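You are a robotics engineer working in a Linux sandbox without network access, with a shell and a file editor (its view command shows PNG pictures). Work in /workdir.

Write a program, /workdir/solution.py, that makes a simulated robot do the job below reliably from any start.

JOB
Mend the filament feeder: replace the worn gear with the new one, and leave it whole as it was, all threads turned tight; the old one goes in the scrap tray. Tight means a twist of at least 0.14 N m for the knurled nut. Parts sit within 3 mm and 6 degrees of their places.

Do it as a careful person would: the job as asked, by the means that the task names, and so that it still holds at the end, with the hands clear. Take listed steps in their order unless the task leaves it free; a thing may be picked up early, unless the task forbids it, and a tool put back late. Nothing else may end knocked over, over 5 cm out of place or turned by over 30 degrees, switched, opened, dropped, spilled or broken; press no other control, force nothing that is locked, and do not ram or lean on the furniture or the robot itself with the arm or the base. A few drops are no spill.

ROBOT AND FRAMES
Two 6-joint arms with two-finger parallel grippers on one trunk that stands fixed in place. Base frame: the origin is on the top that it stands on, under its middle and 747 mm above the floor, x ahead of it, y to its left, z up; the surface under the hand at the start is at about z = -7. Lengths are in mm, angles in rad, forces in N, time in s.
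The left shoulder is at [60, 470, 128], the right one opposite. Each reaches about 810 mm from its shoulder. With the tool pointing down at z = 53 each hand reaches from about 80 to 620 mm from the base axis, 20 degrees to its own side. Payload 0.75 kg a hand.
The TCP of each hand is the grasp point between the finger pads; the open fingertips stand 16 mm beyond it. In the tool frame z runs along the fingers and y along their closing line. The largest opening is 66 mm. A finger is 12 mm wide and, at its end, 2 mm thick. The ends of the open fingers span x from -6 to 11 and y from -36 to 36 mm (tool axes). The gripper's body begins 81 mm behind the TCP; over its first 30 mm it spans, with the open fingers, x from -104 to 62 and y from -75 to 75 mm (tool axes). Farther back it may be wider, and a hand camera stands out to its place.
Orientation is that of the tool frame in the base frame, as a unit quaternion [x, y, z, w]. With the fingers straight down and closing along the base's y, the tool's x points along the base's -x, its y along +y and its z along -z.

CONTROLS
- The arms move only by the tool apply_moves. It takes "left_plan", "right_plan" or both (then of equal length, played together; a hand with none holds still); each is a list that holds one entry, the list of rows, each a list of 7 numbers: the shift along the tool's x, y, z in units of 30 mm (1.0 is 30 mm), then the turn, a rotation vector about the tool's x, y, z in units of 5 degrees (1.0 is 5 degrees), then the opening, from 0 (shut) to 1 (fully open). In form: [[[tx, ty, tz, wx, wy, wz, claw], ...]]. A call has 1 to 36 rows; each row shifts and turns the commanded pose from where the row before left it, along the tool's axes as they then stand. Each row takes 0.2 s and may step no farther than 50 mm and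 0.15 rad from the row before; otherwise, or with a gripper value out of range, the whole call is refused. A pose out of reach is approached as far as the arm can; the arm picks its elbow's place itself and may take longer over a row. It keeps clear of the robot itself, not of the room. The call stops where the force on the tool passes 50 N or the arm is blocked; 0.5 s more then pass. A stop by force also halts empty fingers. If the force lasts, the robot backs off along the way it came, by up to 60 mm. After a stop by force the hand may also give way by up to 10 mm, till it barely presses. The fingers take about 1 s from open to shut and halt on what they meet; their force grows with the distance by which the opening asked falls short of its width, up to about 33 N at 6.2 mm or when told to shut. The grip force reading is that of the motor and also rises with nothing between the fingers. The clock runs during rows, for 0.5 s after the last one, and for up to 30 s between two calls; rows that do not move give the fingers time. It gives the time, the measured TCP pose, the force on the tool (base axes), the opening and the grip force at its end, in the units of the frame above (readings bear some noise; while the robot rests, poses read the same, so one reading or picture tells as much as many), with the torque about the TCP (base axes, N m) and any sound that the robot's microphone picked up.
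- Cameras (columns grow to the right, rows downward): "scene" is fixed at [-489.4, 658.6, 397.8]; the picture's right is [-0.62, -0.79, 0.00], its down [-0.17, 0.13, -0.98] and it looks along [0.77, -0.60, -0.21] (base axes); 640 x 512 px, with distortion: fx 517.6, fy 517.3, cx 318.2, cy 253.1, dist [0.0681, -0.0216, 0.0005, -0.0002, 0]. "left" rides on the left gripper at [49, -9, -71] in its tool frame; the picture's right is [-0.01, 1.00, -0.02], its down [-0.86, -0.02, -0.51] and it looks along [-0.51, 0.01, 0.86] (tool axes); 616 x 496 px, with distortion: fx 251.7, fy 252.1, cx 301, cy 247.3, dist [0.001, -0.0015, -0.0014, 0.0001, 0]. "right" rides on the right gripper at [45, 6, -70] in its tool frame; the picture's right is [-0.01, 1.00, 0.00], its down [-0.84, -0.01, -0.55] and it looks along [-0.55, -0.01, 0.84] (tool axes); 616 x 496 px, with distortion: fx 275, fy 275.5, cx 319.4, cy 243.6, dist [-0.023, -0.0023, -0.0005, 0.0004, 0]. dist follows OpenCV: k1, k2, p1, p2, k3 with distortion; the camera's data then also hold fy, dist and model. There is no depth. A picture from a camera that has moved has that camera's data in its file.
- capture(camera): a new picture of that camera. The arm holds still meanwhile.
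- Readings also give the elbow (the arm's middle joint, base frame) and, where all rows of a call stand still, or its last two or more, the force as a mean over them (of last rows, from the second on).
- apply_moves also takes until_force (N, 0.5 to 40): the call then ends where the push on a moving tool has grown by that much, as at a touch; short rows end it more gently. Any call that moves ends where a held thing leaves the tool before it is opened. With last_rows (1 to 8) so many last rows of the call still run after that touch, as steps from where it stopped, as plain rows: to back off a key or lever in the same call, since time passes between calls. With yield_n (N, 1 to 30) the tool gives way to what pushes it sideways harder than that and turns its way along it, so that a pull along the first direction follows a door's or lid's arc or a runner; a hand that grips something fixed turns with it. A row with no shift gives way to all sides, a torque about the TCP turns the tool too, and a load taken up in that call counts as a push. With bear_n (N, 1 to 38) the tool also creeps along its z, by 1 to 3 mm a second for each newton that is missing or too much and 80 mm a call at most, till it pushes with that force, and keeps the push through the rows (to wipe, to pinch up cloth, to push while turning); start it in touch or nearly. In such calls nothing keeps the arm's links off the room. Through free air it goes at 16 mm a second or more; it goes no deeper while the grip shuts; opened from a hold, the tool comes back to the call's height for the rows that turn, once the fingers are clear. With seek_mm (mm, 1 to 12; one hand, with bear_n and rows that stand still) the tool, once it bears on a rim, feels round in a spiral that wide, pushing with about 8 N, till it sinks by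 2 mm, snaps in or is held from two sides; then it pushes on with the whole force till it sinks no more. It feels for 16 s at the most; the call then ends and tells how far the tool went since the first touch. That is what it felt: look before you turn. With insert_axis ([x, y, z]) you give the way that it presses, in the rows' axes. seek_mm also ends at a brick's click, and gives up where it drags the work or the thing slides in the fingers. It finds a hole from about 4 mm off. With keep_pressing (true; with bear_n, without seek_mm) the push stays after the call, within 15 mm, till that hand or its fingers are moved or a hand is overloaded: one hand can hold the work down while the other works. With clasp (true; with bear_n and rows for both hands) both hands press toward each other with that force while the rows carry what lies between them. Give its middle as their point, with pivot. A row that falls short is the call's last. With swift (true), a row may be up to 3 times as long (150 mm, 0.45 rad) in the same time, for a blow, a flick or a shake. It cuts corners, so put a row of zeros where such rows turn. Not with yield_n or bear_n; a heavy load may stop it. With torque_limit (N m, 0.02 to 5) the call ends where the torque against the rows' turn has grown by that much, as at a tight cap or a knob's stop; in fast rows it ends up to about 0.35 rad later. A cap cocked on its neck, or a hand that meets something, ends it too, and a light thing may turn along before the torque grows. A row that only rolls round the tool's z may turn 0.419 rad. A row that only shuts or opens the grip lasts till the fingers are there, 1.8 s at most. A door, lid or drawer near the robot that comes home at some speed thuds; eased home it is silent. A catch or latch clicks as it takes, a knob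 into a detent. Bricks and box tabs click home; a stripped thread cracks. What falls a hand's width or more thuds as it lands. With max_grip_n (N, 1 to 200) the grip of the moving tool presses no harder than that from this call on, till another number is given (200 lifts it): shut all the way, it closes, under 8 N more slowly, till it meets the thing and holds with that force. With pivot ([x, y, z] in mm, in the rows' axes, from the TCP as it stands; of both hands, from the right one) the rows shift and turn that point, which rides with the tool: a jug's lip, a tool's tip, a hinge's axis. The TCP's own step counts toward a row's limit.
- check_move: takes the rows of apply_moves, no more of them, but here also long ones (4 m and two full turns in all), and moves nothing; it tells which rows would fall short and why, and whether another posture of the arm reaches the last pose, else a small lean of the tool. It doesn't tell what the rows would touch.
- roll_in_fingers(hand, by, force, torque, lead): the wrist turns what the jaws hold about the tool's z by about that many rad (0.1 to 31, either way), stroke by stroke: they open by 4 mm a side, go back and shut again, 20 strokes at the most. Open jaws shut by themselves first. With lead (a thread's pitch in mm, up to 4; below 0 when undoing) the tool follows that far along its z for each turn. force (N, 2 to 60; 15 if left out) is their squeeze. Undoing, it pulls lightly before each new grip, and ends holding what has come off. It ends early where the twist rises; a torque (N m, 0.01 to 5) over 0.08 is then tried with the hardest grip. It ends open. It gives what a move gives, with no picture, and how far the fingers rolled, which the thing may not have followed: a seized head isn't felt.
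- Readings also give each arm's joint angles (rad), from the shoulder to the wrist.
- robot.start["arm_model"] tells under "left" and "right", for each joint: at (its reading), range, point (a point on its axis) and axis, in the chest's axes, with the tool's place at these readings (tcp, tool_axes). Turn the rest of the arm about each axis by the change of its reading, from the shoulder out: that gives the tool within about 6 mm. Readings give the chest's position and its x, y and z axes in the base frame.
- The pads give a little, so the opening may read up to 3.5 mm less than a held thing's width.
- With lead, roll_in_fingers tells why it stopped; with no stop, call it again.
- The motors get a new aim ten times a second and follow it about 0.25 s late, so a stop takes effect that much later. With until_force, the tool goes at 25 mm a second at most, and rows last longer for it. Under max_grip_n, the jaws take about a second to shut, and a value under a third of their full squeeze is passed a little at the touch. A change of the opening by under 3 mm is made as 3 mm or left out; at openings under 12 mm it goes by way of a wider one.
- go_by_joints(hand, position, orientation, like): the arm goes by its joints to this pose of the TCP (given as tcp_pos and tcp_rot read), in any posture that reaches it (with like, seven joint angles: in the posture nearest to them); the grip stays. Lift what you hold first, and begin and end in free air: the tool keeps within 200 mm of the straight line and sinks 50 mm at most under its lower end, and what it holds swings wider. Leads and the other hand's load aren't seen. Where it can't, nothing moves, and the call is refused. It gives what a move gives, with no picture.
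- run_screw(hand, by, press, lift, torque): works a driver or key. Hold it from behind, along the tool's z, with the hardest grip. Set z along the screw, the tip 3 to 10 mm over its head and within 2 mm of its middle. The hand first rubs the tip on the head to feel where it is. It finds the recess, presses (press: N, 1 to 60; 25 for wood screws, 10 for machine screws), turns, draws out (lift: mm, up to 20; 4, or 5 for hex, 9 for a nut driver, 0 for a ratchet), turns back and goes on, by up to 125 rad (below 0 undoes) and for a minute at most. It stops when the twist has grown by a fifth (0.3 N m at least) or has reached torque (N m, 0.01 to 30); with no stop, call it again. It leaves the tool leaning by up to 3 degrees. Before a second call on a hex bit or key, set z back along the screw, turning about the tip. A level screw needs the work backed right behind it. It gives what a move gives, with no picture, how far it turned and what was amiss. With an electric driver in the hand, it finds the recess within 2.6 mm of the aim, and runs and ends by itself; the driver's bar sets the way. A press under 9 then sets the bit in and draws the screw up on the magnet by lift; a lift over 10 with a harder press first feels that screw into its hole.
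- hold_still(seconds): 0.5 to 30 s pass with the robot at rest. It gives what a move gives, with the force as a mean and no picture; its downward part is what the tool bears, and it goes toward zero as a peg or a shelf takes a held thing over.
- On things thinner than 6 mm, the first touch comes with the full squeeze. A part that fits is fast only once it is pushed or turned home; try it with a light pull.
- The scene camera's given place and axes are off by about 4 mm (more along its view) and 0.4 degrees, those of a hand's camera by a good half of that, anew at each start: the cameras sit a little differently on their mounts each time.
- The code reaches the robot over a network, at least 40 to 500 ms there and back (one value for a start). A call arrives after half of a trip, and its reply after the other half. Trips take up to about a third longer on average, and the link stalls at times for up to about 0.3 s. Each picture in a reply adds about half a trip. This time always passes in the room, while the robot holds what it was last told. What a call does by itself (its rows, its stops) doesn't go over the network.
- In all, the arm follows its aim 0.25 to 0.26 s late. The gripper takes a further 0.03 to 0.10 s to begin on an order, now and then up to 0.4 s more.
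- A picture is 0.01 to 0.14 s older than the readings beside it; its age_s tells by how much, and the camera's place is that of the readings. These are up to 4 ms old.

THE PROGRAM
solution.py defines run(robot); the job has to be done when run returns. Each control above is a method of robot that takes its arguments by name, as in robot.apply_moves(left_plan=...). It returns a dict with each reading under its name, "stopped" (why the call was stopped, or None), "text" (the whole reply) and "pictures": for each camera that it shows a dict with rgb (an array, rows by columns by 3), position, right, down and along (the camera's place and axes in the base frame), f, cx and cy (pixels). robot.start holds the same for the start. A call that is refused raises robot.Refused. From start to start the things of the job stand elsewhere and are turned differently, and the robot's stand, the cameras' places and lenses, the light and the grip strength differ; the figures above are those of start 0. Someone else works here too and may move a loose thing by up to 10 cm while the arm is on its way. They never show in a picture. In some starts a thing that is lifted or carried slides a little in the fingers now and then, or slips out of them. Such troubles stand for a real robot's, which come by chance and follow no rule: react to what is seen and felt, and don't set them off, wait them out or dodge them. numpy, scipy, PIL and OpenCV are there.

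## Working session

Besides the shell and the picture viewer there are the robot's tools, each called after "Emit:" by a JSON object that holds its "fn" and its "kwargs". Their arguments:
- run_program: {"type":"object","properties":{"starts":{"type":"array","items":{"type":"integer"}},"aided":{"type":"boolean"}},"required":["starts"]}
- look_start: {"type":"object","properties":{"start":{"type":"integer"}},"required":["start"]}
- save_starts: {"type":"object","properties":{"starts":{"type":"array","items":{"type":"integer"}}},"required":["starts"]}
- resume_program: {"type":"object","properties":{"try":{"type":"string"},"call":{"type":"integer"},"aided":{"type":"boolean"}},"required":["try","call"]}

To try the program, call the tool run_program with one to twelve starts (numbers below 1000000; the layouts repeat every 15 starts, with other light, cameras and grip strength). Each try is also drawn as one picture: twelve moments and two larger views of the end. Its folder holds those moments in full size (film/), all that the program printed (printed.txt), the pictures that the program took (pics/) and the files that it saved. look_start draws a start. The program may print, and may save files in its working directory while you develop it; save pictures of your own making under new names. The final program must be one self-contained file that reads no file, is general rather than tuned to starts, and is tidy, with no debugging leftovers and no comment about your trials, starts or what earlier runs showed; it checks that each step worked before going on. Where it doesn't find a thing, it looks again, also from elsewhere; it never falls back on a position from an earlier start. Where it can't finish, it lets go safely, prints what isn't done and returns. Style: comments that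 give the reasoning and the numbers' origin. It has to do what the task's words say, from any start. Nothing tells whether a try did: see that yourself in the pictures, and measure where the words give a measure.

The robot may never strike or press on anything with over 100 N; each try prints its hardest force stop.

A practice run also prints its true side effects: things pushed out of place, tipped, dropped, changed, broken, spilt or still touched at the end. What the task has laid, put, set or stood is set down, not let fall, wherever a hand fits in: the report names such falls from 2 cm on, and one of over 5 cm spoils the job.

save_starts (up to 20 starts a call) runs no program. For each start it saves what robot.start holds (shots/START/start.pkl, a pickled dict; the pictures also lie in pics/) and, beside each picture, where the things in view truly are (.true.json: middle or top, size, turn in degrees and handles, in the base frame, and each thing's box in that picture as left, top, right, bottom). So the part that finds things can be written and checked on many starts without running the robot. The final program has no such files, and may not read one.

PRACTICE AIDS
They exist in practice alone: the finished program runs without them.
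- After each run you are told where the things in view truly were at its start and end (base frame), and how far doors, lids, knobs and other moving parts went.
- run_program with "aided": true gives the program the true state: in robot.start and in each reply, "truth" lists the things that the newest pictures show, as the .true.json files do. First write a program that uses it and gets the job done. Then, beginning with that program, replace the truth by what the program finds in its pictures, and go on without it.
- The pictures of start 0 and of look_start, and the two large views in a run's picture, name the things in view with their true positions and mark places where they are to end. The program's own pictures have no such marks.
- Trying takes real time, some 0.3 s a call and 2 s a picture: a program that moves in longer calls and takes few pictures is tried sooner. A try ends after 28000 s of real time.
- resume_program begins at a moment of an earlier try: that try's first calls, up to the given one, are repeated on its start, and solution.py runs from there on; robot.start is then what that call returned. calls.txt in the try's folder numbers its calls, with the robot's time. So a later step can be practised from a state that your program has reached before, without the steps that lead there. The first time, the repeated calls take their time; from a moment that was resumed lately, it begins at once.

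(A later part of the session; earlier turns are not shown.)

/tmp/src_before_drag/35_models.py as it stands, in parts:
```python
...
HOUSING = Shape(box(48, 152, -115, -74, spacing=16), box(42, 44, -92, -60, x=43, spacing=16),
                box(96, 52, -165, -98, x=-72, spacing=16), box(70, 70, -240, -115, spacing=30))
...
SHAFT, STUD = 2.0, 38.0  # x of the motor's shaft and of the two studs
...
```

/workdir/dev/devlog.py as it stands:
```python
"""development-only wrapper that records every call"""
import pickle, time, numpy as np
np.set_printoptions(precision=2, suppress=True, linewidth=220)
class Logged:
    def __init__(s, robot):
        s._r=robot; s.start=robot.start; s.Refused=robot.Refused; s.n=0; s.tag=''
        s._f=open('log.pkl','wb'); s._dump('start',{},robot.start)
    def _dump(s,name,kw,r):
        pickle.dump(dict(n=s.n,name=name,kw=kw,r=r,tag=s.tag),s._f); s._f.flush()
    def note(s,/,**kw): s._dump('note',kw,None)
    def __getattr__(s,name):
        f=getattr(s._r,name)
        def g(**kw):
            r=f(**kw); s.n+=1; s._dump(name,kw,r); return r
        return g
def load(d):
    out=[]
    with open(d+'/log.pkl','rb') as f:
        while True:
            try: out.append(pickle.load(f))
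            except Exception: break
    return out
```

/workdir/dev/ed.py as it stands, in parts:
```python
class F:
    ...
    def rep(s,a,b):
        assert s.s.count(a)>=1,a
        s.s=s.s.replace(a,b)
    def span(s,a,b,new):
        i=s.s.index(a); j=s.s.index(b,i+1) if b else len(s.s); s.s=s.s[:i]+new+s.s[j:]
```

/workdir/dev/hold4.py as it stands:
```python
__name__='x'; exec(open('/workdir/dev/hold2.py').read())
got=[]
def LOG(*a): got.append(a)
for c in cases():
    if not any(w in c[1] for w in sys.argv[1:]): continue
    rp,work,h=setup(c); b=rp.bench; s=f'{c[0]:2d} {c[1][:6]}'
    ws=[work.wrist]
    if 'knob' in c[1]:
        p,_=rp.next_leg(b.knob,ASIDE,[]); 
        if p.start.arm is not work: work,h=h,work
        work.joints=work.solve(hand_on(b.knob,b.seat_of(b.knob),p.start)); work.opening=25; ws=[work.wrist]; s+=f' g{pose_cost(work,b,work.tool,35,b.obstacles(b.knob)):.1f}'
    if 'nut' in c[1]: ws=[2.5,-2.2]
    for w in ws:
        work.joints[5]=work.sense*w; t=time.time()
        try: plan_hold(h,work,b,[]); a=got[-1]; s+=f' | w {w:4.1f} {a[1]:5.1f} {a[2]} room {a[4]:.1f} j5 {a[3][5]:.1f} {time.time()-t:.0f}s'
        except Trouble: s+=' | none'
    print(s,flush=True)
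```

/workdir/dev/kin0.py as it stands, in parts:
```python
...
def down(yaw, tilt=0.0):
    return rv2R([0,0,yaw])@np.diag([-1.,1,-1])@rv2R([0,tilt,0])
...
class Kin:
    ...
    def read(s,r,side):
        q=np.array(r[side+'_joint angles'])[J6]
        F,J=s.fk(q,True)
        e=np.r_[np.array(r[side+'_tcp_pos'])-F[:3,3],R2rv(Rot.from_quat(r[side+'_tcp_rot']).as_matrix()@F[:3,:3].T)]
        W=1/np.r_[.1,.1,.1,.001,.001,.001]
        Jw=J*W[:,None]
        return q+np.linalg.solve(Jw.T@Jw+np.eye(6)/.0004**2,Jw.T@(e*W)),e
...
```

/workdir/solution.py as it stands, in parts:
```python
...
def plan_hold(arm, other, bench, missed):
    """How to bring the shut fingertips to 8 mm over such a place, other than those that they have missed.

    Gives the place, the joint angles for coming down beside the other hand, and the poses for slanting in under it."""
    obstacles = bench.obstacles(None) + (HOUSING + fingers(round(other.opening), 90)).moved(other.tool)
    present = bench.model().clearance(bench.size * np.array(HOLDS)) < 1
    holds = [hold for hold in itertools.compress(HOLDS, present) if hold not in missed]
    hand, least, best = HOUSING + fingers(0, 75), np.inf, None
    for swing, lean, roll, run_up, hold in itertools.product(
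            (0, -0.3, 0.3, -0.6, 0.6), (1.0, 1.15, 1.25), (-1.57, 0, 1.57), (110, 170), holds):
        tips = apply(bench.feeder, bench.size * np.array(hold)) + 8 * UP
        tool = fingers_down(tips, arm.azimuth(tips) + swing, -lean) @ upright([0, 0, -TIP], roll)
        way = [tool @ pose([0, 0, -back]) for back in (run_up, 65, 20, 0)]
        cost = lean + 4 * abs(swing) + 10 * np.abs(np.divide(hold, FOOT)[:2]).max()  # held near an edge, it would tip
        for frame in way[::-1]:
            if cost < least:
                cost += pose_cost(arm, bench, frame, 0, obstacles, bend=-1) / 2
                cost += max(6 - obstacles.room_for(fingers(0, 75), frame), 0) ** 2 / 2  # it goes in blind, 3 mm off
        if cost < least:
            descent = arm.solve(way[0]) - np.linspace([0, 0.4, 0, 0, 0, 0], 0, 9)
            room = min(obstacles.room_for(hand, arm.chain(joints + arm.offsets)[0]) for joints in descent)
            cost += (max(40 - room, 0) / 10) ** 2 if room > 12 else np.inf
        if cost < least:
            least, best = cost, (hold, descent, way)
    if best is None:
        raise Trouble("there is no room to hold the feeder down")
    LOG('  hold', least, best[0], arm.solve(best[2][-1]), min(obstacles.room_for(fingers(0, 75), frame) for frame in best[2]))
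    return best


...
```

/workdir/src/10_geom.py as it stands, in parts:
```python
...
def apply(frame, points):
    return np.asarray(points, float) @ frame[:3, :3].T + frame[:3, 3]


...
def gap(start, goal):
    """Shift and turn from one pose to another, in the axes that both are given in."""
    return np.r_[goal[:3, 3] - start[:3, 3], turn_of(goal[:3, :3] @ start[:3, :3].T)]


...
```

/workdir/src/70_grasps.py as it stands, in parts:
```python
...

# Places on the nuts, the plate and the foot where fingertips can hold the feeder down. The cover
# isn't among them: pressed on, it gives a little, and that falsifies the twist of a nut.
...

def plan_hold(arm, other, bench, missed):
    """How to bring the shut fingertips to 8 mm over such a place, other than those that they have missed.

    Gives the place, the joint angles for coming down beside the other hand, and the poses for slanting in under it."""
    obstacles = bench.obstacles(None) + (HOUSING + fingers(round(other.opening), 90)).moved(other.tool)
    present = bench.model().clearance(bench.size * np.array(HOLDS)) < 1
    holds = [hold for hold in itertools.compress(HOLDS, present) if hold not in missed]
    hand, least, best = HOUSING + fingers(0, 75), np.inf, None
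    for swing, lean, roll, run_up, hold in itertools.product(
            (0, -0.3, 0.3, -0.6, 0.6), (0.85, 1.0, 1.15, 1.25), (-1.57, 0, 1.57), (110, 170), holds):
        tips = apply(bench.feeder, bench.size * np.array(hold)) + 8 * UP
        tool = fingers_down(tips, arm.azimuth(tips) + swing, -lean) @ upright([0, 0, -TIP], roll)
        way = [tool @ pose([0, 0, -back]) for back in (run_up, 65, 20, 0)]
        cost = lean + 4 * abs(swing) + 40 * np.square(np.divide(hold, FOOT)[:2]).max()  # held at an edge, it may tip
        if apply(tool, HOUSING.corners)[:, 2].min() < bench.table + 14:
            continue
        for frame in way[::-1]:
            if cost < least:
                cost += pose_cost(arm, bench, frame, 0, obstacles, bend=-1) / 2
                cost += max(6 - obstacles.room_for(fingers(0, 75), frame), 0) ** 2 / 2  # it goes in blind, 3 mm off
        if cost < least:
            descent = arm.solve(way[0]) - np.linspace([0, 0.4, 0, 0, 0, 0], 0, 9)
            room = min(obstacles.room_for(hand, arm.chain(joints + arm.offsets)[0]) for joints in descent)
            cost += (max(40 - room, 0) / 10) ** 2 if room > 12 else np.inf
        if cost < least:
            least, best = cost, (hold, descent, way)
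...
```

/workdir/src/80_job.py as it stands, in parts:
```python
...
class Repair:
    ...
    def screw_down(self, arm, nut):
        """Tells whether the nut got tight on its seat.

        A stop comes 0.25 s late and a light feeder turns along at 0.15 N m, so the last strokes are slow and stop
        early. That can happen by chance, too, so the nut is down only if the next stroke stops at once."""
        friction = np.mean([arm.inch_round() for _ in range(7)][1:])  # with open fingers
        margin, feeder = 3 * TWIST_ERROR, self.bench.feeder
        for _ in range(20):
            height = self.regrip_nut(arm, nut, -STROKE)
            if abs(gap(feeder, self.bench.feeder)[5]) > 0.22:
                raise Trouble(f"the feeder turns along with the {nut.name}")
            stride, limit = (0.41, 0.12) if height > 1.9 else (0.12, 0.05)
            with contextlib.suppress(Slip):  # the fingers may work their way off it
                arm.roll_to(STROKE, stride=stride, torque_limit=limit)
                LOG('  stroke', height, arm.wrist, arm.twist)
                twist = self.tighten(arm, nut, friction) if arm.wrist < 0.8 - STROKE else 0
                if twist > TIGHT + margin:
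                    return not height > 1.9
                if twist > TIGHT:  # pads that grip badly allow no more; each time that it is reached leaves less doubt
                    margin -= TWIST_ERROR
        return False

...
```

```bash
cd /workdir && cat dev/ed.py dev/final.py dev/build.sh dev/head.txt
```

```text
class F:
    def __init__(s,name):
        import glob; s.p=glob.glob(f'/workdir/src/{name}*.py')[0]; s.s=open(s.p).read()
    def __enter__(s): return s
    def __exit__(s,t,*a):
        if t is None: open(s.p,'w').write(s.s)
    def rep(s,a,b):
        assert s.s.count(a)>=1,a
        s.s=s.s.replace(a,b)
    def span(s,a,b,new):
        i=s.s.index(a); j=s.s.index(b,i+1) if b else len(s.s); s.s=s.s[:i]+new+s.s[j:]
# builds the tidy solution from src/
import glob,re,ast
s=open('/workdir/dev/head.txt').read()+''.join(open(f).read() for f in sorted(glob.glob('/workdir/src/*.py')))
s='\n'.join(l for l in s.split('\n') if not re.match(r'\s*(LOG\w*\(|CHECKPOINT\(|robot = BEGIN)',l)).rstrip()+'\n'
ast.parse(s); assert not re.search(r'LOG|BEGIN|CHECKPOINT|traceback|pickle|truth|open\(',s)
open('/workdir/solution.py','w').write(s)
print(len(s.split('\n')),'lines; long:',[(i+1,len(l)) for i,l in enumerate(s.split('\n')) if len(l)>120])
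#!/bin/bash
# dev build: sources + logging wrapper.  usage: dev/build.sh dev/main.py
cd /workdir; (cat src/*.py; echo; cat dev/devlog.py dev/hooks.py $1; echo; echo "run=guarded(run)") > solution.py; python -m pyflakes solution.py 2>/dev/null | grep -v "imported but\|redefinition"; python -c "import ast;ast.parse(open('solution.py').read())"
"""Mend the filament feeder: swap its worn gear for the new one, and leave it whole and tight.

The hand cameras find the things by fitting models to the edges in their pictures. The readings put a
hand some degrees off, so both arms are first calibrated on the feeder. One hand then takes the feeder
apart and puts it together again, and the other holds it down whenever it would come along. Each step
is checked by sight, touch or sound, and a part that has slipped or was moved is looked for again.
"""
```

```bash
cd /workdir && cat src/50* && cat src/60*
```

```text
# ---------------------------------------------------------------------------
# The bench: what is known of the feeder, its parts, the trays and the free table.
# ---------------------------------------------------------------------------

TABLE = -7.0  # the table's height to within a centimetre, until the calibration measures it
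TRAY_FLOOR = 4.0
CELL = 5.0
GRID = np.stack(np.meshgrid(np.arange(-200, 520, CELL), np.arange(-440, 440, CELL)), -1)


def tones(colours):
    """Brightness, red over green and blue over green, as logarithms: a change of light only shifts them."""
    red, green, blue = np.moveaxis(np.log(np.maximum(colours, 0) + 10), -1, 0)
    return np.stack([green, red - green, blue - green], -1)


def wood_in(view, wood):
    """The pixels that show bare table: patches of about its tone, grown up to the nearest sharp edges."""
    tone = tones(cv2.GaussianBlur(view.image, (0, 0), 1.2)) - wood
    slope = np.hypot(*(norm(cv2.Sobel(tone, -1, *order), axis=2) for order in ((1, 0), (0, 1)))) / 8
    light, redder, bluer = np.moveaxis(tone, 2, 0)
    off_colour = np.hypot(redder / 0.09, bluer / 0.2)  # the grain stays under 1; glare takes it up to 3
    # Grain and shadows change by under 3 % a pixel. The floor is about half as bright as the table.
    plain = (slope < 0.03) & (off_colour < 3) & (light > -0.6) & ~view.hidden
    _, patches = cv2.connectedComponents(cv2.erode(plain.astype(np.uint8), np.ones((3, 3))), connectivity=4)
    alike = (off_colour < 1) & (light > -0.25)
    share = np.bincount(patches.ravel(), alike.ravel()) / np.bincount(patches.ravel())
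    return alike | (share[patches] > 0.2) & (patches > 0)


class Tray(collections.namedtuple("Tray", "frame size height support")):
    def depth(self, points):
        """How far inside its outline the points lie."""
        return (self.size / 2 - np.abs(apply(inverse(self.frame), points)[..., :2])).min(-1)

    def merit(self, sightings):
        """A real tray is seen at the same place time and again; a drawing of one on the leaflet is not."""
        return self.support + 0.1 * min(sum(norm(gap(self.frame, other.frame)[:2]) < 30 for other in sightings), 3)

    def rim(self):
        return Shape(box(*self.size, self.height - 1, self.height))

    def walls(self):
        length, width = self.size
        return Shape(*(box(8, width, 0, self.height, x=side * (length / 2 - 2)) for side in (1, -1)),
                     *(box(length, 8, 0, self.height, y=side * (width / 2 - 2)) for side in (1, -1))).moved(self.frame)


class Part:
    """Its pose is always an upright frame on what it rests on; if it has fallen over, its shape is turned instead."""

    def __init__(self, name, kind, x):
        self.name, self.kind, self.x = name, kind, x
        self.pose = None  # where it lies; None while it is on the feeder
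        self.tilt = 0  # in degrees, with its top toward x

    def resize(self, size):
        shape = self.kind.shape.moved(np.diag([size, size, size, 1]))
        self.seat = pose(size * np.array([self.x, 0, self.kind.seat]))
        self.seated_shape = shape.moved(self.seat)
        self.length, self.width, self.height = np.ptp(shape.corners, axis=0)
        self.travel = size * (self.kind.peg - self.kind.seat)  # from its seat till it is free
        self.rests, self.holds, self.shapes = {}, {}, {}
        for tilt in self.kind.tilts:
            tilted = pose(rotation=turn([0, np.radians(tilt), 0]))
            waist, lowest = apply(tilted, size * self.kind.waist * UP), apply(tilted, shape.corners)[:, 2].min()
            self.rests[tilt] = shifted(tilted, [-waist[0], 0, -lowest])
            self.holds[tilt] = max(waist[2] - lowest - 6.5, 1.5) if tilt else size * self.kind.hold
            self.shapes[tilt] = shape.moved(self.rests[tilt])

    @property
    def shape(self):
        return self.shapes[self.tilt]

    @property
    def hold(self):
        return self.holds[self.tilt]

    def has_heading(self, tilt):
        return self.kind is COVER or tilt in (45, 90)

    def headings(self, tilt):
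        """The turns to try in a search: steps that move the part's ends by about 3 mm, until its outline repeats."""
        return np.arange(0, np.pi * (1 + (0 < tilt < 90)), 6 / self.length) if self.has_heading(tilt) else (0,)

    def leeway(self, tilt):
        """How far it may be turned about its x, y and z from a pose that a search has found."""
        leaning = self.kind is COVER and tilt > 0
        return [0.1 * leaning, 0.1 * leaning, 0.15 * self.has_heading(tilt)]


class Bench:
    def __init__(self):
        self.worn, self.new = Part("worn gear", GEAR, SHAFT), Part("new gear", GEAR, SHAFT)
        self.cover, self.knob = Part("cover", COVER, 0), Part("knob", KNOB, SHAFT)
        self.nuts = [Part("first nut", NUT, STUD), Part("second nut", NUT, -STUD)]
        self.parts = [self.worn, self.new, self.cover, *self.nuts, self.knob]
        self.new.pose = pose()
        self.feeder = self.scrap_tray = self.parts_tray = None
        self.resize(0.965)  # feeders measure 93 to 100 % of the model

    def resize(self, size):
        self.size, self.body = size, feeder_body().moved(np.diag([size, size, size, 1]))
        for part in self.parts:
            part.resize(size)

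    @property
    def table(self):
        return self.feeder[2, 3]

    @property
    def trays(self):
        return [tray for tray in (self.scrap_tray, self.parts_tray) if tray]

    def model(self, without=None):
        return sum((p.seated_shape for p in self.parts if p.pose is None and p is not without), self.body)

    def seat_of(self, part):
        return self.feeder @ part.seat

    def place_of(self, part):
        return self.seat_of(part) if part.pose is None else part.pose

    def loose_parts(self, without):
        return [part for part in self.parts if part.pose is not None and part is not without]

    def obstacles(self, without):
        fixed = sum((tray.walls() for tray in self.trays), TRUNK + self.model(without).moved(self.feeder))
        return sum((part.shape.moved(part.pose) for part in self.loose_parts(without)), fixed)

    def refit(self, view, without=None, reach=40):
        """The feeder isn't fixed, so it is followed from picture to picture. Tells whether the view shows it."""
        model = self.model(without)
        for within, yaws in ((4, (0,)), (reach, np.arange(-0.4, 0.41, 0.05))):
            frame, _ = search(view, model, self.feeder, within, yaws)
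            frame, support = fit_pose([view], model, frame, [3, 3, 3, 0.005, 0.005, 0.02], NEAR * 2)
            if support > 0.42:
                self.feeder = upright(apply(frame, 90 * UP) - 90 * UP, yaw_of(frame))
                LOG('  refit', support, self.feeder[:3, 3], np.degrees(yaw_of(frame)))
                return True
        LOG('  refit FAILED', support)
        return False

    def refit_either_way(self, view, part, reach=40):
        """The same if it isn't known whether this part is still on it."""
        return self.refit(view, None, reach) or self.refit(view, part, reach)

    def refit_scrap_tray(self, view):
        """Tells whether the view shows the tray. Its size is fitted too, since slanting views overrate that."""
        tray, rim = self.scrap_tray, self.scrap_tray.rim()
        for reach, yaws in ((6, (0,)), (110, np.arange(-0.6, 0.61, 0.06))):
            frame, _ = search(view, rim, tray.frame, reach, yaws)
            x, support = fit(
                lambda x: [(view, rim, frame @ upright([*x[:2], 0], x[2]) @ np.diag([*(1 + x[3:]), 1, 1]))],
                [8, 8, 0.05, 0.06, 0.06], FAR[:4])
            LOG('  tray', support, gap(tray.frame, frame)[:2], x)
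            if support > 0.6:
                self.scrap_tray = tray._replace(frame=frame @ upright([*x[:2], 0], x[2]), size=tray.size * (1 + x[3:]))
                return True
        return False

    def height_on_peg(self, view, part):
        """How far above its seat the view shows the part, or None if it doesn't show it there."""
        seat = self.seat_of(part)
        frame, support = max((fit_pose([view], part.shapes[0], shifted(seat, lift * UP), [0.3, 0.3, 2, 0, 0, 0])
                              for lift in (0, 3.5)), key=lambda result: result[1])
        LOG('  on peg', part.name, support, frame[:3, 3] - seat[:3, 3])
        return frame[2, 3] - seat[2, 3] if support > 0.38 else None

    def unexplained(self, view, part):
        """The view without the edges that belong to the feeder and the other parts."""
        view = view.without_edges(self.model(part), self.feeder)
        for other in self.loose_parts(part):
            view = view.without(other.shape, other.pose)
        return view

    def locate(self, view, part, reach):
        """Look for a loose part within reach of where it was; tells whether it is there."""
        view, turns = self.unexplained(view, part), part.has_heading(part.tilt)
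        spread = [3, 3, 1.5, *part.leeway(part.tilt)]
        frame, _ = search(view, part.shape, part.pose, reach, np.arange(-4, 5) * 0.05 if turns else (0,))
        frame, support = fit_pose([view], part.shape, frame, spread, NEAR * 2)
        LOG('  locate', part.name, reach, support, frame[:3, 3], frame[:3, 3] - part.pose[:3, 3])
        if support < 0.42:
            return False
        # The cover fits only one way round, and just its off-centre hole tells which.
        if part.kind is COVER and fit_pose([view], part.shape, frame @ HALF_TURN, spread, NEAR[2:])[1] > support + 0.01:
            return False
        part.pose = frame
        return True

    def guess_place(self, view, part, near, reach, rejected):
        """Where the view shows something most like the part, lying any way up, on the table or on the feeder."""
        view = self.unexplained(view, part)
        for tray in self.trays:
            view = view.without_edges(tray.rim(), tray.frame)

        def allowed(places):
            fresh = np.all([norm(places[:, :2] - place[:2], axis=1) > 25 for place in rejected], axis=0)
            known = (self.into_unknown(places) < 15) & (self.through_unknown(places) < 40)
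            return fresh & known & (TRUNK.clearance(places) > 8) & view.shows(view.pixels(places))

        floors = [(upright([*near[:2], self.table + 2]), reach)]
        floors += [(shifted(self.feeder, self.size * z * UP), within) for z, within in ((13, 65), (54, 45), (84, 45))]
        tilts = (0,) if part.kind is COVER else part.kind.tilts  # from above, a leaning cover looks like a flat one
        frame, match = max((search(view, part.shapes[tilt], floor, within, part.headings(tilt), allowed)
                            for floor, within in floors for tilt in tilts), key=lambda found: found[1])
        LOG('  guess', part.name, match, frame[:3, 3])
        return frame[:3, 3] if match > 0.2 else None

    def identify(self, views, part):
        """Tell from close views whether a loose part lies about where it is thought to, and which way up and round.

        Ways are compared by their total of well matched edges, as some differ only in showing a hole or a hub."""
        views, fits = [self.unexplained(view, part) for view in views], []
        for (tilt, shape), view in itertools.product(part.shapes.items(), views):
            start, _ = search(view, shape, upright(part.pose[:3, 3]), 14, part.headings(tilt))
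            turns, middle = part.has_heading(tilt), shape.corners[:, 0].min() + shape.corners[:, 0].max()
            for way in (pose(), upright([middle, 0, 0], np.pi))[:1 + turns]:
                frame, support = fit_pose(views, shape, start @ way, [4, 4, 5, *part.leeway(tilt)], NEAR[:3] * 2)
                if support > 0.5 and frame[2, 2] > np.cos(0.2):  # beyond that, another tilt is nearer
                    votes = sum(Edges(view, shape, frame).votes.sum() for view in views)
                    fits.append(((support - 0.4) * votes, tilt, frame))
        if fits:
            _, part.tilt, part.pose = max(fits, key=lambda found: found[0])
        LOG('  identify', part.name, part.tilt, part.pose[:3, 3], np.degrees(yaw_of(part.pose)), sorted({(round(f[0]), f[1]) for f in fits})[::-1][:4])
        return bool(fits)

    def into_unknown(self, points):
        """How far the points lie beyond the area that was seen to hold nothing tall, such as the leaflet."""
        cells = np.round((points[..., :2] - GRID[0, 0]) / CELL).clip(0, np.array(GRID.shape[1::-1]) - 1).astype(int)
        return self.unknown[cells[..., 1], cells[..., 0]]

    def through_unknown(self, points):
        """The same for the straight ways from the feeder to the points."""
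        ends = points[..., :2]
        return self.into_unknown(np.linspace(ends, np.broadcast_to(self.feeder[:2, 3], ends.shape), 8)).max(0)

    def free_spots(self, part, arms, shared=False):
        """A few places on bare table for the part, near the feeder and in easy reach (of both arms, if shared)."""
        away = norm(GRID - self.feeder[:2, 3], axis=2)
        room = np.minimum(self.room, away - 70) - part.length / 2
        for other in self.loose_parts(part):
            room = np.minimum(room, norm(GRID - other.pose[:2, 3], axis=2) - (other.length + part.length) / 2)
        ways = np.linspace(GRID, np.broadcast_to(self.feeder[:2, 3], GRID.shape), 6)[:-1]
        hazard = 4 * self.through_unknown(GRID) + 4 * np.maximum(135 - norm(ways, axis=3).min(0), 0)
        radii = [norm(GRID - arm.shoulder[:2], axis=2) for arm in arms]
        for radius in [np.maximum(*radii) - 100] if shared else radii:
            # The open fingers need 20 mm beside a part; more is better, should it be knocked.
            cost = np.abs(away - 150) + np.abs(radius - 400) / 4 + 5 * np.maximum(40 - room, 0) + hazard
            cost[(room < 14) | (radius < 220) | (radius > 560) | (norm(GRID, axis=2) < 130)] = np.inf
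            for _ in range(2):
                if np.isfinite(cost.min()):
                    spot = GRID.reshape(-1, 2)[cost.argmin()]
                    yield upright([*spot, self.table]), cost.min() / 50
                    cost[norm(GRID - spot, axis=2) < 50] = np.inf

    def avoid(self, spot):
        self.room[norm(GRID - spot[:2, 3], axis=2) < 45] = 0

    def scrap_spots(self):
        """The middle of the scrap tray, or else a place toward one of its sides."""
        for shift in itertools.product((0, -0.2, 0.2), repeat=2):
            yield self.scrap_tray.frame @ pose([*(self.scrap_tray.size * shift), TRAY_FLOOR]), 10 * norm(shift)

    def find_feeder(self, views):
        """Try the feeder's shape, at all turns, under each yellow spot (its knob) that has red (its plate) near it."""
        best, model = 0.45, self.model()
        for view in views:
            red, green, blue = np.moveaxis(np.log(view.image + 20), 2, 0)
            yellow = cv2.GaussianBlur(np.minimum(red, green) - blue, (0, 0), 4)
            spots = yellow - cv2.GaussianBlur(yellow, (0, 0), 14)
            plate = cv2.blur((red - green > 0.6).astype(np.float32), (81, 81))
            spots *= (spots == cv2.dilate(spots, np.ones((41, 41)))) * np.minimum(plate, 0.03) * ~view.hidden
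            for index in np.argsort(-spots, axis=None)[:2]:
                knob = view.on_level(np.unravel_index(index, spots.shape)[::-1], TABLE + 97)[0]
                if norm(knob[:2] - view.camera[:2, 3]) > 450:
                    continue
                frame, _ = search(view, model, upright(knob - 97 * UP), 8, np.arange(0, np.pi, 0.1))
                frame, support = fit_pose([view], model, frame, [10, 10, 15, 0.06, 0.06, 0.1], NEAR * 2)
                support *= view.shows(Edges(view, model, frame, hidden_too=True).pixels).mean() ** 0.25
                if support > best:
                    top = view.on_level(view.pixels(apply(frame, 90 * UP)), TABLE + 90)[0]
                    best, self.feeder = support, upright(top - 90 * UP, yaw_of(frame))

    def map_table(self, views):
        """Mark where some view shows bare table, and find the trays."""
        cells = level(GRID.reshape(-1, 2), self.table).reshape(*GRID.shape[:2], 3)
        around = norm(cells - self.feeder[:3, 3], axis=2) < 200  # most of this is table
        votes, trays = np.zeros(GRID.shape[:2]), {"scrap": [], "parts": []}
        for view in views:
            pixels = view.pixels(cells)
            seen = view.without(self.model(), self.feeder).shows(pixels)
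            if (seen & around).sum() < 0.15 * around.sum():
                continue
            wood = np.diag(np.percentile(tones(view.colours(pixels))[seen & around], [70, 50, 50], axis=0))
            columns, rows = pixels[seen].round().astype(int).T
            votes[seen] += wood_in(view, wood)[rows, columns] - 0.3  # tall things and shadows hide some of it
            _, redder, bluer = np.moveaxis(tones(view.image) - wood, 2, 0)
            for least in (0.12, 0.25, 0.4):  # glare washes the colours out, so several bounds are tried
                trays["scrap"] += self.trays_in(view, redder > least, 19)
                trays["parts"] += self.trays_in(view, bluer - redder > 0.5 + least, 10)
        self.scrap_tray, self.parts_tray = (max(found, key=lambda tray: tray.merit(found), default=None)
                                            for found in trays.values())
        bare = cv2.morphologyEx((votes > 0).astype(np.uint8), cv2.MORPH_CLOSE, np.ones((3, 3)))  # over the seams
        _, regions = cv2.connectedComponents(cv2.morphologyEx(bare, cv2.MORPH_OPEN, np.ones((3, 3))))
        bare = np.isin(regions, regions[norm(cells - self.feeder[:3, 3], axis=2) < 100]) & (regions > 0)
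        known = bare | (norm(cells - self.feeder[:3, 3], axis=2) < 120)
        for tray in self.trays:
            bare &= tray.depth(cells) < -3
            known |= tray.depth(cells) > -15
        self.unknown = cv2.distanceTransform((~known).astype(np.uint8), cv2.DIST_L2, 5) * CELL
        self.room = cv2.distanceTransform(np.pad(bare, 1).astype(np.uint8), cv2.DIST_L2, 5)[1:-1, 1:-1] * CELL
        self.new.pose = self.parts_tray.frame if self.parts_tray else self.feeder  # where the search for it begins

    def trays_in(self, view, mask, height):
        """The patches of a mask that have a tray's size and outline, other than the feeder's foot."""
        mask = cv2.morphologyEx((mask & ~view.hidden).astype(np.uint8), cv2.MORPH_OPEN, np.ones((2, 2)))
        for contour in cv2.findContours(mask, cv2.RETR_EXTERNAL, cv2.CHAIN_APPROX_SIMPLE)[0]:
            if min(cv2.boundingRect(contour)[2:]) < 40:
                continue
            outline = cv2.convexHull(view.on_level(contour, self.table + height)[:, :2].astype(np.float32))
            middle, size, degrees = cv2.minAreaRect(outline)
            if min(size) > 80 and max(size) < 210 and cv2.contourArea(outline) > 0.85 * np.prod(size):
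                frame, rim = upright([*middle, self.table], np.radians(degrees)), Shape(box(*size, height - 1, height))
                edges = Edges(view, rim, frame, hidden_too=True)
                support = (edges.steps(3)[1][:, 0] * view.shows(edges.pixels)).mean()
                if support > 0.5 and norm(middle - self.feeder[:2, 3]) > 60:
                    yield Tray(frame, np.array(size), height, support)


# ---------------------------------------------------------------------------
# The survey: find the things, and calibrate both arms on the feeder.
# ---------------------------------------------------------------------------

OVERHEAD = LEAFLET + TIP + 29  # a TCP at this height passes over everything
# Looks over the table as x, y (to the arm's own side), yaw, pitch; the second round only if something is missing.
SURVEY_ROUNDS = (((320, 150, 0, 0.05), (200, 150, 0, 0.3), (90, 220, 0, 0.5)),
                 ((260, 120, -1.2, 0.1), (380, 260, -0.6, 0.2), (120, 130, -2.2, 0.2), (260, 330, 0, 0.3)))
# Looks at the feeder as yaw (from the arm's own direction), setback and height. Turning the
# hand separates the errors of the wrist's joints; changing its distance tells the feeder's size.
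CALIBRATION_LOOKS = ((0.3, 90, 230), (0.3, 0, 210), (1.3, 0, 145), (2.5, 10, 145), (0.1, 30, 138))


def park(arm):
    if not arm.parked:
        lifted = shifted(arm.tool, UP * np.clip(OVERHEAD - arm.tool[2, 3], 0, 110))
        arm.move(lifted, fingers_down([300, arm.own * 400, OVERHEAD], 0), stride=40)
        arm.parked = True


def survey(arms, bench):
    """Gives the arms with the one that is nearer to the feeder first."""
    shots, calibrated, bench.feeder = [], False, None
    for arm in arms:
        arm.offsets = np.zeros(6)
    for looks in SURVEY_ROUNDS:
        for arm in arms:
            park(arm)
        for arm in arms:
            for x, y, yaw, pitch in looks:
                arm.move(fingers_down([x, arm.own * y, OVERHEAD], arm.own * yaw, pitch), stride=40)
                shots.append((arm, arm.shoot()))
            park(arm)
        if not calibrated:
            for arm in arms:
                arm.find_mount([shot[0] for owner, shot in shots if owner is arm])
            bench.find_feeder([arm.view_of(*shot) for arm, shot in shots])
            if bench.feeder is None:
                continue
            arms = sorted(arms, key=lambda arm: norm(bench.feeder[:3, 3] - arm.shoulder))
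            shots += measure_feeder(arms[::-1], bench)
            calibrated = True
        bench.map_table([arm.view_of(*shot) for arm, shot in shots])
        if bench.scrap_tray and bench.parts_tray:
            break
    if not (calibrated and bench.scrap_tray):
        raise Trouble(f"the {'scrap tray' if calibrated else 'feeder'} is nowhere to be seen")
    return arms


def measure_feeder(arms, bench):
    """Calibrate the arms on the feeder, and find its pose, its size and which end is which. Gives the shots taken."""
    model, feeder, shots = bench.model(), bench.feeder, []
    ways, sightings, votes = [pose(), HALF_TURN], [[], []], np.zeros(2)
    for arm, other in zip(arms, arms[::-1]):
        park(other)
        agreeing = 0
        for count, (yaw, setback, height) in enumerate(CALIBRATION_LOOKS * 2):
            if count >= len(CALIBRATION_LOOKS) and agreeing >= 4:
                break
            if height < 200 and not agreeing:
                continue  # too low for a hand whose place is still some centimetres uncertain
            yaw = arm.azimuth(feeder[:3, 3]) + arm.own * (yaw - 0.3 * (count // len(CALIBRATION_LOOKS)))
            arm.move(fingers_down(feeder[:3, 3] + height * UP - setback * heading(yaw), yaw))
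            shots.append((arm, arm.shoot()))
            view = arm.view_of(*shots[-1][1])
            reach, yaws = (15, (-0.03, 0, 0.03)) if agreeing else (50, np.arange(-0.2, 0.21, 0.05))
            for k, way in enumerate(ways):
                start, _ = search(view, model, feeder @ way, reach, yaws)
                seen, support = max((fit_pose([view], model, start, [20, 20, 20, 0.1, 0.1, 0.1], stages)
                                     for stages in (NEAR * 2, FAR)), key=lambda result: result[1])
                if support > 0.45:
                    sightings[k].append((arm, arm.joints, inverse(view.camera) @ seen))
                    votes[k] += support
            if votes.any():
                k = votes.argmax()
                found, size, errors = calibrate(arms, sightings[k], bench.feeder @ ways[k])
                feeder = found @ ways[k]
                agreeing = sum(owner is arm and error < 2.5 for (owner, _, _), error in zip(sightings[k], errors))
        if agreeing < 4:
            raise Trouble(f"the {arm.side} camera's views of the feeder do not agree")
    LOG('calibrated', votes, found[:3, 3], bench.size * size, [np.degrees(arm.offsets) for arm in arms], errors)
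    bench.feeder = found
    bench.resize(bench.size * size)
    return shots
```

```bash
cd /workdir && cat > /tmp/e7.py <<'EOF'
exec(open('/workdir/dev/ed.py').read())
with F('70') as f:
    f.span('''# Places on the nuts, the plate and the foot''','''def plan_hold''','''# Places on the nuts and the plate where fingertips can hold the feeder down. The cover isn't
# among them: pressing on it takes the load off a nut, and that falsifies the nut's twist.
HOLDS = [(STUD, 0, 97), (-STUD, 0, 97)] + [(x, y, 54) for y in (20, -20) for x in (22, 36, -31, -38)]


''')
    f.rep("(0.85, 1.0, 1.15, 1.25)","(1.0, 1.15, 1.25)")
    f.rep("        if apply(tool, HOUSING.corners)[:, 2].min() < bench.table + 14:\n            continue\n        for frame in way[::-1]:\n","        for frame in way[::-1]:\n")
with F('80') as f:
    f.rep("            if abs(gap(feeder, self.bench.feeder)[5]) > 0.22:\n","            if abs(gap(feeder, self.bench.feeder)[5]) > 0.42:  # 30 degrees are allowed, and a stroke may add 6\n")
EOF
python /tmp/e7.py && export OMP_NUM_THREADS=1 && timeout 550 python dev/hold4.py first second 2>&1 | tail -40; dev/build.sh
```

```text
 0 first  | w  2.5   6.7 (-38, 20, 54) room 5.4 j5 1.9 2s | w -2.2   6.7 (-38, 20, 54) room 5.4 j5 1.9 2s
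 1 first  | w  2.5   5.5 (-38.0, 0, 97) room 5.9 j5 1.5 1s | w -2.2   5.5 (-38.0, 0, 97) room 5.9 j5 1.5 1s
 2 first  | w  2.5   5.4 (-38.0, 0, 97) room 5.9 j5 -1.6 1s | w -2.2   5.4 (-38.0, 0, 97) room 5.9 j5 -1.6 1s
 3 first  | w  2.5   6.4 (22, -20, 54) room 5.7 j5 1.3 1s | w -2.2   5.8 (22, -20, 54) room 5.7 j5 1.3 1s
 4 first  | w  2.5   6.3 (-38.0, 0, 97) room 5.9 j5 2.2 2s | w -2.2   6.3 (-38.0, 0, 97) room 5.9 j5 2.2 2s
 5 first  | w  2.5  28.4 (36, 20, 54) room 0.3 j5 0.4 2s | w -2.2  17.9 (36, 20, 54) room 2.4 j5 2.0 2s
 6 first  | w  2.5   5.6 (-38.0, 0, 97) room 5.9 j5 1.5 1s | w -2.2   6.2 (-38.0, 0, 97) room 5.9 j5 -1.6 2s
 7 first  | w  2.5   5.7 (22, 20, 54) room 5.7 j5 1.6 1s | w -2.2   5.8 (22, 20, 54) room 5.7 j5 1.6 1s
 8 first  | w  2.5   5.0 (22, 20, 54) room 6.1 j5 1.6 1s | w -2.2   5.3 (22, 20, 54) room 6.1 j5 1.6 1s
 9 first  | w  2.5   5.4 (-38.0, 0, 97) room 5.9 j5 1.6 1s | w -2.2   5.4 (-38.0, 0, 97) room 5.9 j5 1.6 1s
10 first  | w  2.5   5.7 (-38.0, 0, 97) room 5.8 j5 -1.5 1s | w -2.2   5.7 (-38.0, 0, 97) room 5.8 j5 -1.5 1s
11 first  | w  2.5  19.4 (36, -20, 54) room 2.2 j5 -1.6 2s | w -2.2  19.6 (36, 20, 54) room 2.5 j5 2.2 2s
12 first  | w  2.5   5.4 (-38.0, 0, 97) room 6.0 j5 -1.6 1s | w -2.2   5.5 (-38.0, 0, 97) room 5.8 j5 1.6 1s
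13 first  | w  2.5  26.8 (36, 20, 54) room 0.3 j5 0.3 2s | w -2.2  20.6 (36, 20, 54) room 2.0 j5 1.9 2s
14 first  | w  2.5   5.9 (-38.0, 0, 97) room 5.9 j5 -1.6 1s | w -2.2   5.9 (-38.0, 0, 97) room 5.9 j5 -1.6 1s
 0 second | w  2.5   9.4 (-38, 20, 54) room 4.8 j5 2.0 2s | w -2.2   8.7 (-31, 20, 54) room 5.6 j5 -1.1 2s
 1 second | w  2.5  12.0 (-38, 20, 54) room 3.6 j5 1.8 2s | w -2.2  11.2 (-38, 20, 54) room 3.9 j5 1.5 2s
 2 second | w  2.5   5.1 (22, -20, 54) room 5.6 j5 1.5 1s | w -2.2   5.1 (22, -20, 54) room 5.6 j5 1.5 1s
 3 second | w  2.5   5.8 (22, -20, 54) room 7.1 j5 1.6 1s | w -2.2   5.8 (22, -20, 54) room 7.1 j5 1.6 1s
 4 second | w  2.5  12.6 (-38, -20, 54) room 4.6 j5 2.2 2s | w -2.2  13.2 (-38, -20, 54) room 4.6 j5 2.2 2s
 5 second | w  2.5  16.0 (36, 20, 54) room 2.4 j5 2.0 2s | w -2.2  16.0 (36, 20, 54) room 2.4 j5 2.0 2s
 6 second | w  2.5   9.2 (-31, 20, 54) room 5.1 j5 1.9 2s | w -2.2   8.2 (36, 20, 54) room 7.1 j5 2.2 2s
 7 second | w  2.5   3.9 (22, 20, 54) room 5.4 j5 1.6 1s | w -2.2   3.8 (22, 20, 54) room 5.4 j5 1.6 1s
 8 second | w  2.5   4.5 (22, 20, 54) room 6.1 j5 1.6 1s | w -2.2   4.4 (22, 20, 54) room 7.2 j5 1.6 1s
 9 second | w  2.5  10.9 (-38, 20, 54) room 4.7 j5 2.0 2s | w -2.2  10.8 (-38, 20, 54) room 4.7 j5 2.0 2s
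10 second | w  2.5  14.9 (22, -20, 54) room 4.9 j5 1.0 2s | w -2.2  14.9 (22, -20, 54) room 4.9 j5 1.0 2s
11 second | w  2.5  16.0 (36, -20, 54) room 2.2 j5 -1.6 2s | w -2.2  16.0 (36, -20, 54) room 2.2 j5 -1.6 2s
12 second | w  2.5  10.4 (-31, -20, 54) room 5.4 j5 1.1 2s | w -2.2   9.0 (-31, -20, 54) room 4.7 j5 0.9 2s
13 second | w  2.5  20.4 (36, 20, 54) room 2.0 j5 1.9 2s | w -2.2  20.4 (36, 20, 54) room 2.0 j5 1.9 2s
14 second | w  2.5  10.7 (22, 20, 54) room 5.1 j5 1.2 2s | w -2.2  10.7 (22, 20, 54) room 5.1 j5 1.2 2s
```

Emit:
{"fn": "run_program", "kwargs": {"starts": [174,179,195,196,197,198,199], "aided": true}}

```text
start 174: the program ran to its end; ended at 1393 s after 639 calls; force stops 0; side effects: none; picture: runs/040_start174/film.png
truly, at the start (base frame, mm): feeder body middle [317.0, -67.0, 38.0], turned -50.0 degrees; new gear middle [192.0, 120.0, 4.0], turned -16.0 degrees; feeder cover middle [317.0, -67.0, 69.0], turned -50.0 degrees; knurled nut middle [292.0, -39.0, 80.0], turned 171.0 degrees; knurled nut middle [341.0, -95.0, 79.0], turned 54.0 degrees; feed knob middle [318.0, -69.0, 82.0], turned -50.0 degrees; scrap tray top [228.0, -288.0, -6.0], turned -70.0 degrees; parts tray middle [235.0, 132.0, -5.0], turned -94.0 degrees; scrap tray middle [228.0, -288.0, 0.0], turned -70.0 degrees; leaflet middle [545.0, -114.0, 123.0], turned -84.0 degrees; toy crab middle [334.0, -534.0, 2.0], turned -29.0 degrees; clicker case middle [244.0, -558.0, 0.0], turned -46.0 degrees
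truly, at the end (base frame, mm): feeder body middle [322.0, -62.0, 38.0], turned -76.0 degrees; idler bearing middle [318.0, -45.0, 49.0], turned -76.0 degrees; new gear middle [322.0, -64.0, 53.0], turned -8.0 degrees; feeder cover middle [321.0, -62.0, 68.0], turned -76.0 degrees; knurled nut middle [313.0, -26.0, 79.0], turned -141.0 degrees; knurled nut middle [331.0, -99.0, 79.0], turned 55.0 degrees; feed knob middle [323.0, -64.0, 82.0], turned -76.0 degrees; worn gear middle [228.0, -289.0, 4.0], turned -124.0 degrees; scrap tray top [229.0, -287.0, -6.0], turned -70.0 degrees; scrap tray middle [229.0, -287.0, 0.0], turned -70.0 degrees; toy crab middle [334.0, -534.0, 2.0], turned -29.0 degrees; clicker case middle [244.0, -558.0, 0.0], turned -46.0 degrees; parts tray middle [235.0, 132.0, -5.0], turned -94.0 degrees; leaflet middle [545.0, -114.0, 123.0], turned -84.0 degrees

start 179: the program ran to its end; ended at 1227 s after 692 calls; force stops 0; side effects: none; picture: runs/040_start179/film.png
truly, at the start (base frame, mm): feeder body middle [130.0, 58.0, 44.0], turned 78.0 degrees; idler bearing middle [126.0, 41.0, 55.0], turned 78.0 degrees; new gear middle [157.0, -90.0, 13.0], turned -98.0 degrees; feeder cover middle [130.0, 58.0, 74.0], turned 78.0 degrees; knurled nut middle [122.0, 23.0, 84.0], turned -127.0 degrees; knurled nut middle [137.0, 92.0, 84.0], turned -19.0 degrees; feed knob middle [130.0, 60.0, 87.0], turned 78.0 degrees; worn gear middle [130.0, 60.0, 59.0], turned 78.0 degrees; scrap tray top [197.0, 280.0, 3.0], turned 94.0 degrees; clicker case middle [325.0, 522.0, 10.0], turned -172.0 degrees; scrap tray middle [197.0, 280.0, 9.0], turned 94.0 degrees; parts tray middle [105.0, -137.0, 4.0], turned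 81.0 degrees; toy crab middle [147.0, 600.0, 11.0], turned 122.0 degrees
truly, at the end (base frame, mm): feeder body middle [125.0, 57.0, 44.0], turned 75.0 degrees; idler bearing middle [120.0, 41.0, 55.0], turned 75.0 degrees; new gear middle [125.0, 59.0, 59.0], turned -98.0 degrees; feeder cover middle [124.0, 58.0, 74.0], turned 75.0 degrees; knurled nut middle [115.0, 23.0, 83.0], turned 175.0 degrees; knurled nut middle [134.0, 92.0, 83.0], turned -108.0 degrees; feed knob middle [125.0, 59.0, 87.0], turned 75.0 degrees; worn gear middle [195.0, 278.0, 12.0], turned 141.0 degrees; scrap tray top [197.0, 280.0, 3.0], turned 94.0 degrees; clicker case middle [325.0, 522.0, 10.0], turned -172.0 degrees; scrap tray middle [197.0, 280.0, 9.0], turned 94.0 degrees; toy crab middle [147.0, 600.0, 11.0], turned 122.0 degrees

start 195: the program ran to its end; ended at 1226 s after 692 calls; force stops 0; side effects: none; picture: runs/040_start195/film.png
truly, at the start (base frame, mm): feeder body middle [145.0, -92.0, 40.0], turned -42.0 degrees; idler bearing middle [131.0, -79.0, 52.0], turned -42.0 degrees; new gear middle [249.0, 65.0, 6.0], turned 90.0 degrees; feeder cover middle [145.0, -92.0, 71.0], turned -42.0 degrees; knurled nut middle [117.0, -66.0, 82.0], turned 49.0 degrees; knurled nut middle [173.0, -117.0, 83.0], turned 80.0 degrees; feed knob middle [146.0, -93.0, 85.0], turned -42.0 degrees; worn gear middle [146.0, -93.0, 56.0], turned -42.0 degrees; scrap tray top [232.0, -268.0, -3.0], turned -109.0 degrees; scrap tray middle [232.0, -268.0, 3.0], turned -109.0 degrees; toy crab middle [264.0, -610.0, 4.0], turned -18.0 degrees; clicker case middle [155.0, -606.0, 3.0], turned 39.0 degrees; leaflet middle [517.0, -178.0, 125.0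], turned -84.0 degrees; parts tray middle [286.0, 99.0, -2.0], turned -87.0 degrees
truly, at the end (base frame, mm): feeder body middle [146.0, -98.0, 40.0], turned -43.0 degrees; idler bearing middle [133.0, -86.0, 52.0], turned -43.0 degrees; new gear middle [148.0, -99.0, 56.0], turned 136.0 degrees; feeder cover middle [146.0, -99.0, 71.0], turned -43.0 degrees; knurled nut middle [119.0, -73.0, 82.0], turned -49.0 degrees; knurled nut middle [174.0, -124.0, 82.0], turned 33.0 degrees; feed knob middle [148.0, -100.0, 85.0], turned -50.0 degrees; worn gear middle [233.0, -266.0, 7.0], turned -109.0 degrees; scrap tray top [232.0, -268.0, -3.0], turned -109.0 degrees; scrap tray middle [232.0, -268.0, 3.0], turned -109.0 degrees; toy crab middle [264.0, -610.0, 4.0], turned -18.0 degrees; leaflet middle [517.0, -178.0, 125.0], turned -84.0 degrees; clicker case middle [155.0, -606.0, 3.0], turned 39.0 degrees; parts tray middle [286.0, 99.0, -2.0], turned -87.0 degrees

start 196: the program ran to its end; ended at 1317 s after 653 calls; force stops 0; side effects: none; picture: runs/040_start196/film.png
truly, at the start (base frame, mm): feeder body middle [138.0, 52.0, 40.0], turned 109.0 degrees; idler bearing middle [144.0, 34.0, 51.0], turned 109.0 degrees; new gear middle [249.0, -97.0, 6.0], turned -110.0 degrees; feeder cover middle [138.0, 52.0, 71.0], turned 109.0 degrees; knurled nut middle [150.0, 16.0, 82.0], turned 109.0 degrees; knurled nut middle [126.0, 88.0, 82.0], turned -62.0 degrees; feed knob middle [137.0, 54.0, 85.0], turned 109.0 degrees; worn gear middle [137.0, 54.0, 55.0], turned 109.0 degrees; scrap tray top [22.0, 236.0, -4.0], turned 122.0 degrees; parts tray middle [242.0, -154.0, -3.0], turned 144.0 degrees; scrap tray middle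 [22.0, 236.0, 2.0], turned 122.0 degrees
truly, at the end (base frame, mm): feeder body middle [138.0, 55.0, 40.0], turned 108.0 degrees; idler bearing middle [144.0, 37.0, 51.0], turned 108.0 degrees; new gear middle [137.0, 57.0, 55.0], turned -90.0 degrees; feeder cover middle [138.0, 55.0, 71.0], turned 107.0 degrees; knurled nut middle [150.0, 19.0, 82.0], turned -18.0 degrees; knurled nut middle [127.0, 91.0, 82.0], turned -155.0 degrees; feed knob middle [137.0, 57.0, 85.0], turned 109.0 degrees; worn gear middle [21.0, 235.0, 6.0], turned 77.0 degrees; scrap tray top [22.0, 236.0, -4.0], turned 122.0 degrees; parts tray middle [242.0, -154.0, -3.0], turned 144.0 degrees; scrap tray middle [22.0, 236.0, 2.0], turned 122.0 degrees

start 197: the program ran to its end; ended at 1169 s after 667 calls; force stops 0; side effects: none; picture: runs/040_start197/film.png
truly, at the start (base frame, mm): feeder body middle [309.0, -21.0, 39.0], turned -59.0 degrees; idler bearing middle [300.0, -5.0, 50.0], turned -59.0 degrees; new gear middle [195.0, 129.0, 5.0], turned 31.0 degrees; feeder cover middle [309.0, -21.0, 70.0], turned -59.0 degrees; knurled nut middle [290.0, 11.0, 81.0], turned 74.0 degrees; knurled nut middle [329.0, -53.0, 80.0], turned -59.0 degrees; feed knob middle [310.0, -22.0, 84.0], turned -59.0 degrees; worn gear middle [310.0, -22.0, 54.0], turned -59.0 degrees; scrap tray top [165.0, -194.0, -5.0], turned -61.0 degrees; leaflet middle [534.0, 76.0, 124.0], turned -87.0 degrees; parts tray middle [235.0, 178.0, -4.0], turned -68.0 degrees; scrap tray middle [165.0, -194.0, 1.0], turned -61.0 degrees; toy crab middle [372.0, -492.0, 3.0], turned 38.0 degrees
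truly, at the end (base frame, mm): feeder body middle [311.0, -21.0, 39.0], turned -61.0 degrees; idler bearing middle [302.0, -5.0, 50.0], turned -61.0 degrees; new gear middle [312.0, -23.0, 54.0], turned 15.0 degrees; feeder cover middle [311.0, -22.0, 70.0], turned -61.0 degrees; knurled nut middle [292.0, 11.0, 80.0], turned 69.0 degrees; knurled nut middle [329.0, -54.0, 80.0], turned -151.0 degrees; feed knob middle [312.0, -23.0, 84.0], turned -57.0 degrees; worn gear middle [166.0, -192.0, 5.0], turned -107.0 degrees; scrap tray top [164.0, -195.0, -5.0], turned -61.0 degrees; clicker case middle [231.0, -470.0, 1.0], turned -3.0 degrees; toy crab middle [372.0, -492.0, 3.0], turned 38.0 degrees; parts tray middle [235.0, 178.0, -4.0], turned -68.0 degrees; scrap tray middle [164.0, -195.0, 1.0], turned -61.0 degrees

start 198: the program ran to its end; ended at 1305 s after 692 calls; force stops 0; side effects: none; picture: runs/040_start198/film.png
truly, at the start (base frame, mm): feeder body middle [169.0, 3.0, 42.0], turned -19.0 degrees; idler bearing middle [152.0, 9.0, 54.0], turned -19.0 degrees; new gear middle [200.0, 222.0, 8.0], turned -145.0 degrees; feeder cover middle [169.0, 3.0, 74.0], turned -19.0 degrees; knurled nut middle [133.0, 15.0, 84.0], turned -19.0 degrees; knurled nut middle [204.0, -9.0, 85.0], turned 153.0 degrees; feed knob middle [171.0, 3.0, 88.0], turned -19.0 degrees; worn gear middle [171.0, 3.0, 58.0], turned -19.0 degrees; scrap tray top [219.0, -164.0, -1.0], turned -101.0 degrees; scrap tray middle [219.0, -164.0, 5.0], turned -101.0 degrees; parts tray middle [260.0, 258.0, -1.0], turned -89.0 degrees; leaflet middle [523.0, 63.0, 127.0], turned -75.0 degrees; toy crab middle [425.0, -396.0, 6.0], turned 42.0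 degrees; clicker case middle [292.0, -438.0, 5.0], turned -29.0 degrees
truly, at the end (base frame, mm): feeder body middle [172.0, 7.0, 42.0], turned -19.0 degrees; idler bearing middle [154.0, 13.0, 54.0], turned -18.0 degrees; new gear middle [174.0, 6.0, 58.0], turned -133.0 degrees; feeder cover middle [172.0, 7.0, 74.0], turned -18.0 degrees; knurled nut middle [136.0, 19.0, 84.0], turned 88.0 degrees; knurled nut middle [207.0, -5.0, 84.0], turned 25.0 degrees; feed knob middle [174.0, 7.0, 88.0], turned -3.0 degrees; worn gear middle [219.0, -164.0, 9.0], turned -117.0 degrees; scrap tray top [219.0, -164.0, -1.0], turned -101.0 degrees; clicker case middle [292.0, -438.0, 5.0], turned -29.0 degrees; toy crab middle [425.0, -396.0, 6.0], turned 42.0 degrees; parts tray middle [260.0, 258.0, -1.0], turned -89.0 degrees; scrap tray middle [219.0, -164.0, 5.0], turned -101.0 degrees

start 199: the program ran to its end; ended at 1932 s after 842 calls; force stops 0; side effects: none; picture: runs/040_start199/film.png
truly, at the start (base frame, mm): feeder body middle [151.0, 99.0, 38.0], turned 81.0 degrees; idler bearing middle [148.0, 82.0, 49.0], turned 81.0 degrees; new gear middle [95.0, -96.0, 5.0], turned -50.0 degrees; feeder cover middle [151.0, 99.0, 69.0], turned 81.0 degrees; knurled nut middle [145.0, 63.0, 79.0], turned 81.0 degrees; knurled nut middle [156.0, 135.0, 79.0], turned -17.0 degrees; feed knob middle [151.0, 101.0, 82.0], turned 81.0 degrees; worn gear middle [151.0, 101.0, 53.0], turned 81.0 degrees; scrap tray middle [35.0, 276.0, 1.0], turned 98.0 degrees; clicker case middle [169.0, 601.0, 3.0], turned 176.0 degrees
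truly, at the end (base frame, mm): feeder body middle [149.0, 101.0, 38.0], turned 83.0 degrees; idler bearing middle [147.0, 83.0, 49.0], turned 83.0 degrees; new gear middle [149.0, 103.0, 53.0], turned -54.0 degrees; feeder cover middle [149.0, 100.0, 69.0], turned 83.0 degrees; knurled nut middle [144.0, 65.0, 79.0], turned -119.0 degrees; knurled nut middle [153.0, 137.0, 79.0], turned -158.0 degrees; feed knob middle [149.0, 103.0, 82.0], turned 92.0 degrees; worn gear middle [36.0, 275.0, 5.0], turned -67.0 degrees; scrap tray top [35.0, 276.0, -4.0], turned 98.0 degrees; clicker case middle [169.0, 601.0, 3.0], turned 176.0 degrees; scrap tray middle [35.0, 276.0, 1.0], turned 98.0 degrees
```

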